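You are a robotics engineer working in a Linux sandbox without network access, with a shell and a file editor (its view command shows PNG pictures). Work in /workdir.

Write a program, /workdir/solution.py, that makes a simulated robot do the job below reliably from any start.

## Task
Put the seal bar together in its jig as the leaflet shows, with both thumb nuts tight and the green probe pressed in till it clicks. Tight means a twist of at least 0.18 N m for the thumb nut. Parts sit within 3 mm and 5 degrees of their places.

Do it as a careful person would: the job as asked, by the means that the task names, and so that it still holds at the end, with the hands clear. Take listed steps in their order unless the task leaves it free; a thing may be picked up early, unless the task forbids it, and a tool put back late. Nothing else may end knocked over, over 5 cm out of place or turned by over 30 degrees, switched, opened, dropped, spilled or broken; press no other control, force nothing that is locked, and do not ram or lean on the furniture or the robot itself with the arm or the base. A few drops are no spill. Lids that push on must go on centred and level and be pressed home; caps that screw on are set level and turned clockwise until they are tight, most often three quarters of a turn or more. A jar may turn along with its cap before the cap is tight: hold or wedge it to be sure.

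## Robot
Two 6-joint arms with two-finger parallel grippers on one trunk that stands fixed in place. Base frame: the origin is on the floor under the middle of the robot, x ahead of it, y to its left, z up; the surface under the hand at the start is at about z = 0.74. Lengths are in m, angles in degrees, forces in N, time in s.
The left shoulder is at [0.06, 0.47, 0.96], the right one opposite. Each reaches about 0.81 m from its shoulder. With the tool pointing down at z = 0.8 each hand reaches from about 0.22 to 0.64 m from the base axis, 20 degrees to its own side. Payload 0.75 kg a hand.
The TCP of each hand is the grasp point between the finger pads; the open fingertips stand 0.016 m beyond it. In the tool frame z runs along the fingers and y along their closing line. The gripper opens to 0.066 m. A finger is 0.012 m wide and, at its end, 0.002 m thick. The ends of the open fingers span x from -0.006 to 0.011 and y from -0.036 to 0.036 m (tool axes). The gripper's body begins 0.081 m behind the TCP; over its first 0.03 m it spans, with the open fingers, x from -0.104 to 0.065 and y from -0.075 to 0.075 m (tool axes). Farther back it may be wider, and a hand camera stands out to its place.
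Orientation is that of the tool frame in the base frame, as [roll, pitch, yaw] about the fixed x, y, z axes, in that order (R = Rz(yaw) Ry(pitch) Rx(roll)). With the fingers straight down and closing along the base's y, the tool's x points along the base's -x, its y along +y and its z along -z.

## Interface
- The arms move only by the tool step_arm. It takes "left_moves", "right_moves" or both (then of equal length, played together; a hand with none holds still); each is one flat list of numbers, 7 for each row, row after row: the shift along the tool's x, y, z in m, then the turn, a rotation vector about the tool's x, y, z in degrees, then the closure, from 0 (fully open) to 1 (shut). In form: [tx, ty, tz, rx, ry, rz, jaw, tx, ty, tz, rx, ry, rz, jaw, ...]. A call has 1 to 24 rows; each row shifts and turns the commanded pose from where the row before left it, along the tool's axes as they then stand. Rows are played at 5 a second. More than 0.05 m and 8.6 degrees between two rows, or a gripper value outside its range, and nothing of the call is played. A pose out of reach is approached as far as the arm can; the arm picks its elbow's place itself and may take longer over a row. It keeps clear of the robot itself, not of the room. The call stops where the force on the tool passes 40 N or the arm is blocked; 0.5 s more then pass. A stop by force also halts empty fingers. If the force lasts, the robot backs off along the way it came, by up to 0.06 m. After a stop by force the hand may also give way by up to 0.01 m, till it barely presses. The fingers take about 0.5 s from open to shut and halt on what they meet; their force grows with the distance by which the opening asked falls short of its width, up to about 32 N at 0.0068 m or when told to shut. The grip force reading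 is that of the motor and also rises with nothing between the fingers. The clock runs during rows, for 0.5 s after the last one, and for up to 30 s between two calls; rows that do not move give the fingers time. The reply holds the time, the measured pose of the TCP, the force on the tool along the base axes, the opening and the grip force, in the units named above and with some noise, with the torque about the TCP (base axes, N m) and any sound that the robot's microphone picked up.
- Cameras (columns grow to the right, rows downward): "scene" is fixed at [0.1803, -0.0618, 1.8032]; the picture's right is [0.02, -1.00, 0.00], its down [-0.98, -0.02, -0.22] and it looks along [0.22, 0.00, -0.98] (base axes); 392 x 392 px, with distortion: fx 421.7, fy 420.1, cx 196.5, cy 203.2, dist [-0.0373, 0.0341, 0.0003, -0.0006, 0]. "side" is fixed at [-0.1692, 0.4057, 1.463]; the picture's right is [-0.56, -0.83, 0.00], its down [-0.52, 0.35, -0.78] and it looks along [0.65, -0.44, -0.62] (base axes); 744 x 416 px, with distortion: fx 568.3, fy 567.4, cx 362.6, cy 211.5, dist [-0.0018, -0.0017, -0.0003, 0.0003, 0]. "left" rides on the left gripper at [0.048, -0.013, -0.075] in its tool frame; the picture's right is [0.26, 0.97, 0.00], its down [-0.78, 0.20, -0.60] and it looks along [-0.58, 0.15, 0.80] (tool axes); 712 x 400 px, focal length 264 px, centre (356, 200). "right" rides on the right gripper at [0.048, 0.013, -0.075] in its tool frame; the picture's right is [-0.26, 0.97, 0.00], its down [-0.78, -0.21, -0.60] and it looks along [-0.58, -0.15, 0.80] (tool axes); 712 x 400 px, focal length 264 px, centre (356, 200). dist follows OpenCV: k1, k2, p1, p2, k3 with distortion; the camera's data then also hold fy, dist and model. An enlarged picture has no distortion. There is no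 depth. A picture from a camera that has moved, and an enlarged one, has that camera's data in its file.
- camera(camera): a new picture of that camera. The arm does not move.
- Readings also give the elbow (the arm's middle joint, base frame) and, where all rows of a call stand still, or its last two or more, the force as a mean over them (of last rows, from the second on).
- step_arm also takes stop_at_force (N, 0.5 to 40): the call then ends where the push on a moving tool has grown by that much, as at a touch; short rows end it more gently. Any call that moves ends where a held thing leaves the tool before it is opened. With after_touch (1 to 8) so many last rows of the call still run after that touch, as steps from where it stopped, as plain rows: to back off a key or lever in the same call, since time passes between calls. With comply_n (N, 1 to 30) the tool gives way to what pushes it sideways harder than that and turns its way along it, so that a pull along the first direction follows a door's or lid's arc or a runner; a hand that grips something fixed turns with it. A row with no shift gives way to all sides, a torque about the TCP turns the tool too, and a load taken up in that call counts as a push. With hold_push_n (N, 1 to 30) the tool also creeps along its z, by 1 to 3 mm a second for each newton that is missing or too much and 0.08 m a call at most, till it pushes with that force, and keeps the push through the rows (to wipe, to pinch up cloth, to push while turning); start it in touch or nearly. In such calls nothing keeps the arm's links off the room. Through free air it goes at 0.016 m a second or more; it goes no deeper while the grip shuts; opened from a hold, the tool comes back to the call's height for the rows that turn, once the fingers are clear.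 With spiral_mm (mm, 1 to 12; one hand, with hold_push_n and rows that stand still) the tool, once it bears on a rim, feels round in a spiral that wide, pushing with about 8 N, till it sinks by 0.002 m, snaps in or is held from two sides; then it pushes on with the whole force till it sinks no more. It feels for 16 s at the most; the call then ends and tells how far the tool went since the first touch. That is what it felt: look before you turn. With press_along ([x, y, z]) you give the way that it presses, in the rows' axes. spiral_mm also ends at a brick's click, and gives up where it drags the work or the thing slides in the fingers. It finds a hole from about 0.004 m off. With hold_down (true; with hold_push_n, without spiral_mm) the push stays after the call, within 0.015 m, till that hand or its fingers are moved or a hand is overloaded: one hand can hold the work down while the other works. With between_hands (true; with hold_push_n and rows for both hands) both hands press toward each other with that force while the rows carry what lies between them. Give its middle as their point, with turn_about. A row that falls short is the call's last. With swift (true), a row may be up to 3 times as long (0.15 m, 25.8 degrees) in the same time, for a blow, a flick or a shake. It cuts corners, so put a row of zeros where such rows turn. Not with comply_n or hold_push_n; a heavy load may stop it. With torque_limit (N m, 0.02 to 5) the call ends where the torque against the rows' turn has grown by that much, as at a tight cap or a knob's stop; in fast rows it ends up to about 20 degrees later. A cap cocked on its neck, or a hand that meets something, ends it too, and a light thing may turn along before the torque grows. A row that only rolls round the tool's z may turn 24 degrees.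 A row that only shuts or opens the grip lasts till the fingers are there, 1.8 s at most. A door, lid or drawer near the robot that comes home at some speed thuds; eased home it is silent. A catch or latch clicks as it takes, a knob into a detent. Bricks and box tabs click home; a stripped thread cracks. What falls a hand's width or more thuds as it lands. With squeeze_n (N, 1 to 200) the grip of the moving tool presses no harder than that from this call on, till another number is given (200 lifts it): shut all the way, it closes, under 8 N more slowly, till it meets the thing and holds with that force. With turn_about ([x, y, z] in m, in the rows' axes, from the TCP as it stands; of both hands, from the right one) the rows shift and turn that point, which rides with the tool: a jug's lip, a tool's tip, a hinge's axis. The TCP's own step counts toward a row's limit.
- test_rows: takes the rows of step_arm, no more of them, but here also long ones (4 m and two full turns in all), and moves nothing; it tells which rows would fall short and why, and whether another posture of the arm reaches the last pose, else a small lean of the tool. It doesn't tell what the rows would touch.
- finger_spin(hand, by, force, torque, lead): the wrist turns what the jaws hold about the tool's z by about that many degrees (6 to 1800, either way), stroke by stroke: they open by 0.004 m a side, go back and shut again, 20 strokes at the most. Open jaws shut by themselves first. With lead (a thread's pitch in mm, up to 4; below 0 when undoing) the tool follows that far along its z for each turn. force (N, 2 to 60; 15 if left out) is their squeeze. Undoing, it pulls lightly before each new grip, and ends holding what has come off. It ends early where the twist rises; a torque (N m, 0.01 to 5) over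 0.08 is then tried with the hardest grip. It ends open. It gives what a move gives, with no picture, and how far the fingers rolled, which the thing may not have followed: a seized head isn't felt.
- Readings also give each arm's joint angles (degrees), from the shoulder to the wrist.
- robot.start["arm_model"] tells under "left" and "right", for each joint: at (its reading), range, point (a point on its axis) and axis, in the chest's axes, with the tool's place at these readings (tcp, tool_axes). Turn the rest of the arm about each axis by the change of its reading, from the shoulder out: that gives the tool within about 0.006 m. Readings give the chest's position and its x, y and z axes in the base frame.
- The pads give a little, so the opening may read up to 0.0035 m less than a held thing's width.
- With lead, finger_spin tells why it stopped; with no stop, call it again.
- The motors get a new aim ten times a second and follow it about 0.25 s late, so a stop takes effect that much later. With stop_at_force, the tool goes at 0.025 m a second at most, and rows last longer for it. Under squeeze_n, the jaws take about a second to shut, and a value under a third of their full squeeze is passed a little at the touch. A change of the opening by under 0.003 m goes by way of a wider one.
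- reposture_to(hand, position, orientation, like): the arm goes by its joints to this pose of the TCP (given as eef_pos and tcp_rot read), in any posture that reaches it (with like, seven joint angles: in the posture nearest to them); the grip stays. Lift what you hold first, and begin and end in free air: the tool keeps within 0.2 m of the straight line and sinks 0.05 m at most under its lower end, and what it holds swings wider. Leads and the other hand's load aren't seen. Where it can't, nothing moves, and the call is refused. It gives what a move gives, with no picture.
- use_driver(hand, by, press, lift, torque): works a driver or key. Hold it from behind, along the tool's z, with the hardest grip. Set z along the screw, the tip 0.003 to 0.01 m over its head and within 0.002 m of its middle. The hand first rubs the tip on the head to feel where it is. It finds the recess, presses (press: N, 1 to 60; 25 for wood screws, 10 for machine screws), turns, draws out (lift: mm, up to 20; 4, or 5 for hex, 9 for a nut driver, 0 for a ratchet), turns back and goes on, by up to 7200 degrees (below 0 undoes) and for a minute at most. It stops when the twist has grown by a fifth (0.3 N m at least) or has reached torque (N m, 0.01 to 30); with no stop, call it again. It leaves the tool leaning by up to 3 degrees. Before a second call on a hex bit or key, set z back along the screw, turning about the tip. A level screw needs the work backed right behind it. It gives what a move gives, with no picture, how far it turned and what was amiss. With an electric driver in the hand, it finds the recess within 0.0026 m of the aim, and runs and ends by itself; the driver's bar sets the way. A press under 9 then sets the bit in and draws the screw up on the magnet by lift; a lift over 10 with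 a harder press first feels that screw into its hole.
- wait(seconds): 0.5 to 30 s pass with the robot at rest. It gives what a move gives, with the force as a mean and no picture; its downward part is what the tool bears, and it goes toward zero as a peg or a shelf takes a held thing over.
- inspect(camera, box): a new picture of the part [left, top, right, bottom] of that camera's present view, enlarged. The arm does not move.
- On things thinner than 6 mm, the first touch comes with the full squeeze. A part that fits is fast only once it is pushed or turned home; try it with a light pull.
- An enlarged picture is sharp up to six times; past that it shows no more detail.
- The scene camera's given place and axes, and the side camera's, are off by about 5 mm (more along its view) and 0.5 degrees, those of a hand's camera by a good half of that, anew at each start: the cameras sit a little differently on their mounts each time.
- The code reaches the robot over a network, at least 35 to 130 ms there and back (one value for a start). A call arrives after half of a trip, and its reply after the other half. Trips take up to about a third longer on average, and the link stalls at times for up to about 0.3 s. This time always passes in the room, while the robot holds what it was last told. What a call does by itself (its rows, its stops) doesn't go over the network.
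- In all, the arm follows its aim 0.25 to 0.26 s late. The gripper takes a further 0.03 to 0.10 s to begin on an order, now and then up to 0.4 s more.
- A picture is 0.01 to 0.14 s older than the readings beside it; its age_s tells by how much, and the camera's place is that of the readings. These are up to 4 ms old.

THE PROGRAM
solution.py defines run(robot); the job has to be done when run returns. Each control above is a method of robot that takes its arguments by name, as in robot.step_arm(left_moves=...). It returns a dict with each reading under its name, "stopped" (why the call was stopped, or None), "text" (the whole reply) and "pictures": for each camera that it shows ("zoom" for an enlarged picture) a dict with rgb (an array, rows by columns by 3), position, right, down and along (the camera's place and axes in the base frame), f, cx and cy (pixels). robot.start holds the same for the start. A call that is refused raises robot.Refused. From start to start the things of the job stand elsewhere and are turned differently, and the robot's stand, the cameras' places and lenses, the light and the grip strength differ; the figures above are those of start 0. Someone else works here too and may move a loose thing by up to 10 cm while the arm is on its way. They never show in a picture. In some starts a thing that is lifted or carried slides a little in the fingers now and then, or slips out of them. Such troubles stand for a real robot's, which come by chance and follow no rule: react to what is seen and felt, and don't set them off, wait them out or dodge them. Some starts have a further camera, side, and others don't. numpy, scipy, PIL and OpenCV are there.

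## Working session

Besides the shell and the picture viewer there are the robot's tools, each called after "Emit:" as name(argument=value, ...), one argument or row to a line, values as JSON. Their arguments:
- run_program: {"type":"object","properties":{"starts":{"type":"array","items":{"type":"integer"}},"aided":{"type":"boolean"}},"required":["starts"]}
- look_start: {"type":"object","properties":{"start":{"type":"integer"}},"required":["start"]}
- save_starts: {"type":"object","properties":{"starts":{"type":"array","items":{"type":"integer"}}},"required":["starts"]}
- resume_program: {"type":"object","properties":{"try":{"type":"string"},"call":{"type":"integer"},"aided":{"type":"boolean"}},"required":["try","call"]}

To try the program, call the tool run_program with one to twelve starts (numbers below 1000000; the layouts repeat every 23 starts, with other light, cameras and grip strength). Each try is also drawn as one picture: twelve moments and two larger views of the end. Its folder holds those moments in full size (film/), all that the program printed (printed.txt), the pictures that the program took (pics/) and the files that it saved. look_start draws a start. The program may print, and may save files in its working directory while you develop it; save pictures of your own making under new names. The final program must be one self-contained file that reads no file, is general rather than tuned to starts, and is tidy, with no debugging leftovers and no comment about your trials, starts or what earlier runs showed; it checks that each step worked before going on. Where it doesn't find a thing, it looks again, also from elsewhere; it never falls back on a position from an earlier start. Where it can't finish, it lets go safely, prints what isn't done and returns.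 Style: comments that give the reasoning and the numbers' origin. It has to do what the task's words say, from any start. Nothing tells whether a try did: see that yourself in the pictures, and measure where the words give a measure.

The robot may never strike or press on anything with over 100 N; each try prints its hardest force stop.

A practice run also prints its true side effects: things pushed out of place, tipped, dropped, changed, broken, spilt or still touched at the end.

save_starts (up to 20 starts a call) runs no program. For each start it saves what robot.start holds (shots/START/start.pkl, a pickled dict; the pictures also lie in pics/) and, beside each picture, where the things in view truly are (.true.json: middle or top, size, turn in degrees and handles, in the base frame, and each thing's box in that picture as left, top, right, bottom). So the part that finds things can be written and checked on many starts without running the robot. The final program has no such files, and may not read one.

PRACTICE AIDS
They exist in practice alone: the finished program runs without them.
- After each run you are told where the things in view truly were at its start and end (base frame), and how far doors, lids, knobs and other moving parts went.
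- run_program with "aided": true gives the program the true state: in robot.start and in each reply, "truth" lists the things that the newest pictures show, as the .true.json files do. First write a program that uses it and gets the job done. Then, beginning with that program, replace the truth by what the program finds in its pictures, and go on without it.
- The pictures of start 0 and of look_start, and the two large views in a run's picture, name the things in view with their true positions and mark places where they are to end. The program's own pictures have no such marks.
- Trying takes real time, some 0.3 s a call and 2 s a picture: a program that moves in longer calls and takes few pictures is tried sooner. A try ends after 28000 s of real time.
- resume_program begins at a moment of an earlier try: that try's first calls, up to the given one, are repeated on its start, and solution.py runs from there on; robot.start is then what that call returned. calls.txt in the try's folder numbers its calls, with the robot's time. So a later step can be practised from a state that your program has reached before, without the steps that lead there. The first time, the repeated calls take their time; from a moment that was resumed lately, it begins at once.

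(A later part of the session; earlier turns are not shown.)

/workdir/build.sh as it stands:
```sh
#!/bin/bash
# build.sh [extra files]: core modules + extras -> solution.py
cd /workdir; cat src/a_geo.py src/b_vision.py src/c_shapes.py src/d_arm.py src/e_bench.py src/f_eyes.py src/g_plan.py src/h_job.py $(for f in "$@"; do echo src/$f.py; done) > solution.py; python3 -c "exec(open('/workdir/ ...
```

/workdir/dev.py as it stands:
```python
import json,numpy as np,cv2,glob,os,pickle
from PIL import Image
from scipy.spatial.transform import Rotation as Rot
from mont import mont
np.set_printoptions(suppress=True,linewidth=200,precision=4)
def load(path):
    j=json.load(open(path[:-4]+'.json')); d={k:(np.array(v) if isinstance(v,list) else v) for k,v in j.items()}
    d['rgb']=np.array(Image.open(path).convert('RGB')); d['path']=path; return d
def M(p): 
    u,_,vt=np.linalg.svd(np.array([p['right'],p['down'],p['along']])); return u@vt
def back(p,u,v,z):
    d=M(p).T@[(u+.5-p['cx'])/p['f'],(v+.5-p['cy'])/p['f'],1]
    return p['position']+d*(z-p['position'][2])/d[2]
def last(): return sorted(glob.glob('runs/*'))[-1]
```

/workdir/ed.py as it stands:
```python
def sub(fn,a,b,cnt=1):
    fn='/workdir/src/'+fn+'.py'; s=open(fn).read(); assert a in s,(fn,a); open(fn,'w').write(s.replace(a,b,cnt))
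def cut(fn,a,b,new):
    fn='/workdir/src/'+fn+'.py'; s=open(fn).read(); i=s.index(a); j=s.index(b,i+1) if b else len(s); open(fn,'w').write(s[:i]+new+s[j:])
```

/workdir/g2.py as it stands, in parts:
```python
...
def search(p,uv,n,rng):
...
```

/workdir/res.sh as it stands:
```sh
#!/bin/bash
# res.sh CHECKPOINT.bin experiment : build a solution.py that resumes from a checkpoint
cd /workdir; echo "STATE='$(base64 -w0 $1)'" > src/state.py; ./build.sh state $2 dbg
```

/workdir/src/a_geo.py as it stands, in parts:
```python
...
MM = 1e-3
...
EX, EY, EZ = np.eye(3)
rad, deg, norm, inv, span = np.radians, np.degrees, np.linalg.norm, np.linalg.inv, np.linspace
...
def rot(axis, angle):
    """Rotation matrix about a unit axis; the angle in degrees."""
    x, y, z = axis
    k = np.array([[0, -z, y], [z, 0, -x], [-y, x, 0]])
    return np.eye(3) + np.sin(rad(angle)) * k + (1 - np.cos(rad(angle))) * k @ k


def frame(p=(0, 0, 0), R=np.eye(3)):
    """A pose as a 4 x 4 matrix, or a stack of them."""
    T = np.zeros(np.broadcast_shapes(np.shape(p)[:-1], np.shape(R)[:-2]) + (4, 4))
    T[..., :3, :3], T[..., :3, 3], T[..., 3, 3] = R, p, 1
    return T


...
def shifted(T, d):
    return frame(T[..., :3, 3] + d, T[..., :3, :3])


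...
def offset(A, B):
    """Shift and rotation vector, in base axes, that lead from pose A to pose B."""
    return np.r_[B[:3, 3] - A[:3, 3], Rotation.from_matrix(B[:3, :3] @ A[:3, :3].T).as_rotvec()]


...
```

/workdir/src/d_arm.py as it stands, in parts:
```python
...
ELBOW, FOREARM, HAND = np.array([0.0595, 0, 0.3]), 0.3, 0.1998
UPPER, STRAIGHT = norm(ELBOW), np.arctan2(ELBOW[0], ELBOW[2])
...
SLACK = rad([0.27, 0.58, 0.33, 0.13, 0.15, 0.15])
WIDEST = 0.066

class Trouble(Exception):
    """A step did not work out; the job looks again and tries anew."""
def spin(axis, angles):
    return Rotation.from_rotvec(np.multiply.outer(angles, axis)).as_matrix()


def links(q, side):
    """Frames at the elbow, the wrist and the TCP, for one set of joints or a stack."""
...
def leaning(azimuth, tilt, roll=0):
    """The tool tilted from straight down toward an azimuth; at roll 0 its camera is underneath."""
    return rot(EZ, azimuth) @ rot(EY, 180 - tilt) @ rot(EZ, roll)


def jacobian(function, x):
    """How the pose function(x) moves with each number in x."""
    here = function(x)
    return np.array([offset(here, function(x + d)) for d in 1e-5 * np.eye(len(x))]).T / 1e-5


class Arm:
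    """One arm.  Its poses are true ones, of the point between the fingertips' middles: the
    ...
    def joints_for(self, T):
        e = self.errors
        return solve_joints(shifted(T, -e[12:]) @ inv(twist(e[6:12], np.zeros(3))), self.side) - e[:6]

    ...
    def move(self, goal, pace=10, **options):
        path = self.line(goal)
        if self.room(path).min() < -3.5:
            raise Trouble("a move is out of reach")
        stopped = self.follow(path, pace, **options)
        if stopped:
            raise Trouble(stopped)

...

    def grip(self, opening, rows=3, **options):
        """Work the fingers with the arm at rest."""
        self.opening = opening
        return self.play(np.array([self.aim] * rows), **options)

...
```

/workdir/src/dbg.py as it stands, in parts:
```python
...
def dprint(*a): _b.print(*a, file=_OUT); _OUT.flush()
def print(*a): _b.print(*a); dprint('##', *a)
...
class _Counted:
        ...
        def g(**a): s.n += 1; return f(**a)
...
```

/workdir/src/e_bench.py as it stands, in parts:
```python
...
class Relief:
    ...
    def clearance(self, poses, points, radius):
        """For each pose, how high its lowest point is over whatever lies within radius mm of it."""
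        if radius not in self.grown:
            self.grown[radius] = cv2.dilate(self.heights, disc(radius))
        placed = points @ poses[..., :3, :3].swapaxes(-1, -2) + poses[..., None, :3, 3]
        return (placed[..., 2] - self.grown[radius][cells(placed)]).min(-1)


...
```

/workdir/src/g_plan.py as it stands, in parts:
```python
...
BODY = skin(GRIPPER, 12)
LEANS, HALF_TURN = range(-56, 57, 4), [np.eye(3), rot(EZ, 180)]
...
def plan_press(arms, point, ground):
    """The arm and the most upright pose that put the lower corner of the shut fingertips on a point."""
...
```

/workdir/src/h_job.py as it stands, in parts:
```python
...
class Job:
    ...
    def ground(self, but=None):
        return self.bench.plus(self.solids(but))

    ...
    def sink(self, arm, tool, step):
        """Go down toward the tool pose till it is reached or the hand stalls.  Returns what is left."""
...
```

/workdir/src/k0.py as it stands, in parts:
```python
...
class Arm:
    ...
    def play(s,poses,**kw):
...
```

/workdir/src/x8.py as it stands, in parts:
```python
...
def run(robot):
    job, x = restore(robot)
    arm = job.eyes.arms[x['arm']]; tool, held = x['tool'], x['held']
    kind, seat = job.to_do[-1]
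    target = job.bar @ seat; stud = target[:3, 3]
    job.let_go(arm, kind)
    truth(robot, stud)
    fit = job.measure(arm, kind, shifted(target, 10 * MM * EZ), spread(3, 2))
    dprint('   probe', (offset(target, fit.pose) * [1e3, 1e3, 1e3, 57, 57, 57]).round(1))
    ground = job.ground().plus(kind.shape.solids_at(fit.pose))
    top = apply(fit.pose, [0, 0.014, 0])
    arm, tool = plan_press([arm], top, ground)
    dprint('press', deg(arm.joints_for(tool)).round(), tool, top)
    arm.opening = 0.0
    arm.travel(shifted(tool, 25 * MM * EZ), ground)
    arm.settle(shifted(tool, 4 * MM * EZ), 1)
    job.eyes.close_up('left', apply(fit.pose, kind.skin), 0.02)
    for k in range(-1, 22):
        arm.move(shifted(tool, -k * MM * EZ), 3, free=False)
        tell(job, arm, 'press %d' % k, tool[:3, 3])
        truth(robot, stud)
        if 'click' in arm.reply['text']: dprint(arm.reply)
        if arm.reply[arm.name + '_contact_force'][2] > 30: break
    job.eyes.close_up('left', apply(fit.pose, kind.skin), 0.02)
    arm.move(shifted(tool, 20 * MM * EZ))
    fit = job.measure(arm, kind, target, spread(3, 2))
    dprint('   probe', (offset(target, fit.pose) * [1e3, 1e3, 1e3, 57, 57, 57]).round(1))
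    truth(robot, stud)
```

```bash
cd /workdir; cat runs/020_start1/dbg.txt | cut -c1-420
```

```text
   TRUTH [0.575, 0.014, 0.808] 1 [0.775, 0.841]
   fit BAR [('left', 0), ('left', 1)] 691 0.58 moved [ 1.1 -0.5 -1.3] [-0.2 -0.1 -0.1] sd [0.2 0.2 0.2 0.  0.  0. ]
   fit BAR [('right', 3)] 107 0.58 moved [-0.3  1.5 -0.4] [ 0.   0.1 -0.1] sd [0.2 0.6 0.2 0.2 0.1 0.1]
   fit PROBE [('left', 1), ('scene', 2), ('right', 3)] 230 0.73 moved [-0.3  0.1  4.4] [-1.3 -1.2 -0. ] sd [0.  0.  0.1 0.2 0.2 2. ]
   probe [-0.3  0.1 14.4 -1.2 -1.2 -0. ]
press [44. 58. 43. -4. 43.  8.] [[-0.6197 -0.6428  0.4503  0.5724]
 [-0.52    0.766   0.3778  0.0029]
 [-0.5878  0.     -0.809   0.852 ]
 [ 0.      0.      0.      1.    ]] [0.5821 0.011  0.8414]
press -1 tcp-stud [0.6 1.3 5.4] F [-9.5, -9.1, 5.7] M [0.06, -0.04, -0.07] gap 0.0 lag [ 0.   0.6  0.3 -0.4 -0.2 -0.1]
   TRUTH [0.576, 0.015, 0.807] 2 [0.774, 0.84]
press 0 tcp-stud [0.6 1.2 5.4] F [-8.3, -8.1, 6.3] M [0.03, 0.0, -0.01] gap 0.0 lag [ 0.1  0.5  1.1 -0.6 -0.6  0.3]
   TRUTH [0.576, 0.015, 0.807] 2 [0.774, 0.84]
press 1 tcp-stud [1.6 2.3 5.4] F [-0.9, -1.6, 7.3] M [0.01, 0.02, 0.01] gap 0.0 lag [ 0.   0.4  1.3 -0.6 -0.4  0.1]
   TRUTH [0.576, 0.016, 0.807] 3 [0.773, 0.84]
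press 2 tcp-stud [1.9 2.1 5.3] F [-5.7, -5.6, 8.2] M [0.11, -0.03, 0.04] gap 0.0 lag [ 0.   0.5  1.3 -0.4 -0.4  0.1]
   TRUTH [0.576, 0.016, 0.807] 3 [0.773, 0.84]
press 3 tcp-stud [2.2 2.  5.1] F [-1.2, -2.3, 7.8] M [-0.06, 0.09, 0.05] gap 0.0 lag [ 0.   0.5  1.4 -0.1 -0.5  0.1]
   TRUTH [0.577, 0.016, 0.807] 4 [0.773, 0.84]
press 4 tcp-stud [2.9 2.9 4.8] F [5.0, 4.4, 8.4] M [-0.08, -0.03, 0.0] gap 0.0 lag [ 0.   0.6  1.3 -0.2 -0.   0.1]
   TRUTH [0.577, 0.016, 0.807] 5 [0.773, 0.84]
press 5 tcp-stud [2.9 3.4 4.7] F [5.8, 5.4, 9.7] M [-0.11, 0.03, 0.0] gap 0.0 lag [ 0.   0.6  1.3 -0.4  0.3  0.1]
   TRUTH [0.577, 0.016, 0.806] 5 [0.773, 0.84]
press 6 tcp-stud [2.9 3.2 4.7] F [0.3, 0.0, 9.7] M [-0.07, -0.01, 0.01] gap 0.0 lag [ 0.   0.7  1.4 -0.3 -0.1  0.1]
   TRUTH [0.577, 0.016, 0.806] 5 [0.773, 0.84]
press 7 tcp-stud [3.6 4.  4.5] F [-1.6, -2.5, 9.5] M [0.1, -0.15, 0.03] gap 0.0 lag [ 0.   0.5  1.7 -0.3 -0.1  0.1]
   TRUTH [0.577, 0.017, 0.806] 6 [0.772, 0.84]
press 8 tcp-stud [4.1 4.  4.5] F [5.0, 4.2, 9.8] M [-0.12, 0.01, 0.0] gap 0.0 lag [ 0.   0.5  2.1 -0.2 -0.3  0.1]
   TRUTH [0.578, 0.017, 0.806] 6 [0.772, 0.84]
press 9 tcp-stud [3.9 4.4 4.4] F [4.4, 4.5, 9.7] M [-0.03, 0.15, -0.04] gap 0.0 lag [ 0.   0.6  2.  -0.3 -0.2  0.1]
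   TRUTH [0.577, 0.017, 0.806] 7 [0.772, 0.84]
press 10 tcp-stud [3.8 4.1 4.2] F [-2.6, -1.6, 9.8] M [0.05, -0.13, 0.03] gap 0.0 lag [ 0.   0.8  1.7 -0.4 -0.1  0.1]
   TRUTH [0.577, 0.017, 0.806] 6 [0.772, 0.84]
press 11 tcp-stud [3.2 3.4 4. ] F [-5.7, -5.8, 10.4] M [0.08, -0.16, 0.01] gap 0.0 lag [ 0.   1.   1.5 -0.4 -0.3  0. ]
   TRUTH [0.577, 0.016, 0.806] 5 [0.772, 0.84]
press 12 tcp-stud [4.2 4.  3.6] F [-3.3, -4.6, 11.1] M [0.08, -0.14, 0.07] gap 0.0 lag [ 0.   0.9  1.7 -0.2 -0.1 -0.1]
   TRUTH [0.578, 0.017, 0.805] 7 [0.772, 0.839]
press 13 tcp-stud [4.9 4.3 3.6] F [4.9, 4.6, 10.7] M [-0.04, 0.01, 0.0] gap 0.0 lag [ 0.   0.9  1.7 -0.1  0.1 -0.1]
   TRUTH [0.578, 0.017, 0.805] 7 [0.771, 0.839]
press 14 tcp-stud [4.9 4.1 3.4] F [6.8, 4.0, 11.5] M [-0.03, 0.09, 0.03] gap 0.0 lag [ 0.1  1.3  1.2 -0.   0.6 -0.2]
   TRUTH [0.578, 0.017, 0.805] 7 [0.771, 0.839]
press 15 tcp-stud [4.5 3.9 3.4] F [-3.0, -3.2, 11.7] M [0.02, -0.08, 0.01] gap 0.0 lag [ 0.1  1.3  1.3 -0.1  0.2 -0.1]
   TRUTH [0.578, 0.017, 0.805] 7 [0.771, 0.839]
press 16 tcp-stud [4.9 4.1 3.2] F [1.0, -1.7, 12.8] M [-0.04, 0.07, 0.03] gap 0.0 lag [ 0.1  1.3  1.4 -0.1  0.2 -0.2]
   TRUTH [0.578, 0.017, 0.805] 7 [0.771, 0.839]
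press 17 tcp-stud [4.6 4.3 2.8] F [3.1, 3.3, 13.7] M [-0.03, 0.08, -0.07] gap 0.0 lag [ 0.1  1.5  1.2 -0.4  0.4  0. ]
   TRUTH [0.578, 0.017, 0.805] 7 [0.771, 0.839]
press 18 tcp-stud [4.8 4.  2.7] F [0.4, -0.4, 12.9] M [-0.05, 0.05, 0.02] gap 0.0 lag [ 0.1  1.5  1.3 -0.3 -0.  -0.1]
   TRUTH [0.578, 0.017, 0.805] 7 [0.771, 0.839]
press 19 tcp-stud [5.4 4.4 2.5] F [0.4, -0.3, 13.4] M [-0.08, 0.1, -0.06] gap 0.0 lag [ 0.2  1.5  1.5 -0.6  0.1  0.2]
   TRUTH [0.578, 0.017, 0.804] 8 [0.77, 0.839]
press 20 tcp-stud [5.4 4.  2.4] F [-5.9, -6.0, 13.9] M [0.11, -0.13, 0.1] gap 0.0 lag [ 0.1  1.7  1.3 -0.2  0.2 -0. ]
   TRUTH [0.578, 0.017, 0.804] 8 [0.77, 0.838]
press 21 tcp-stud [5.2 4.  2.2] F [-6.3, -7.2, 13.6] M [0.15, -0.11, 0.09] gap 0.0 lag [ 0.1  1.8  1.3 -0.4  0.1  0. ]
   TRUTH [0.578, 0.017, 0.804] 7 [0.77, 0.838]
   fit BAR [('left', 6), ('left', 7)] 959 0.69 moved [0.1 0.4 0.4] [-0.1  0.4 -0.2] sd [0.2 0.1 0.2 0.  0.  0. ]
   fit BAR [('right', 9)] 216 0.69 moved [ 2.4  0.5 -0.2] [ 0.  -0.3 -0.2] sd [0.2 0.2 0.1 0.1 0.1 0.1]
   fit PROBE [('left', 7), ('scene', 8), ('right', 9)] 180 0.57 moved [-0.2 -0.3 10.3] [ 0. -0.  0.] sd [0.1 0.  0.1 0.2 0.2 2. ]
   probe [-0.2 -0.3 10.3  0.  -0.   0. ]
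   TRUTH [0.575, 0.014, 0.804] 0 [0.771, 0.837]
```

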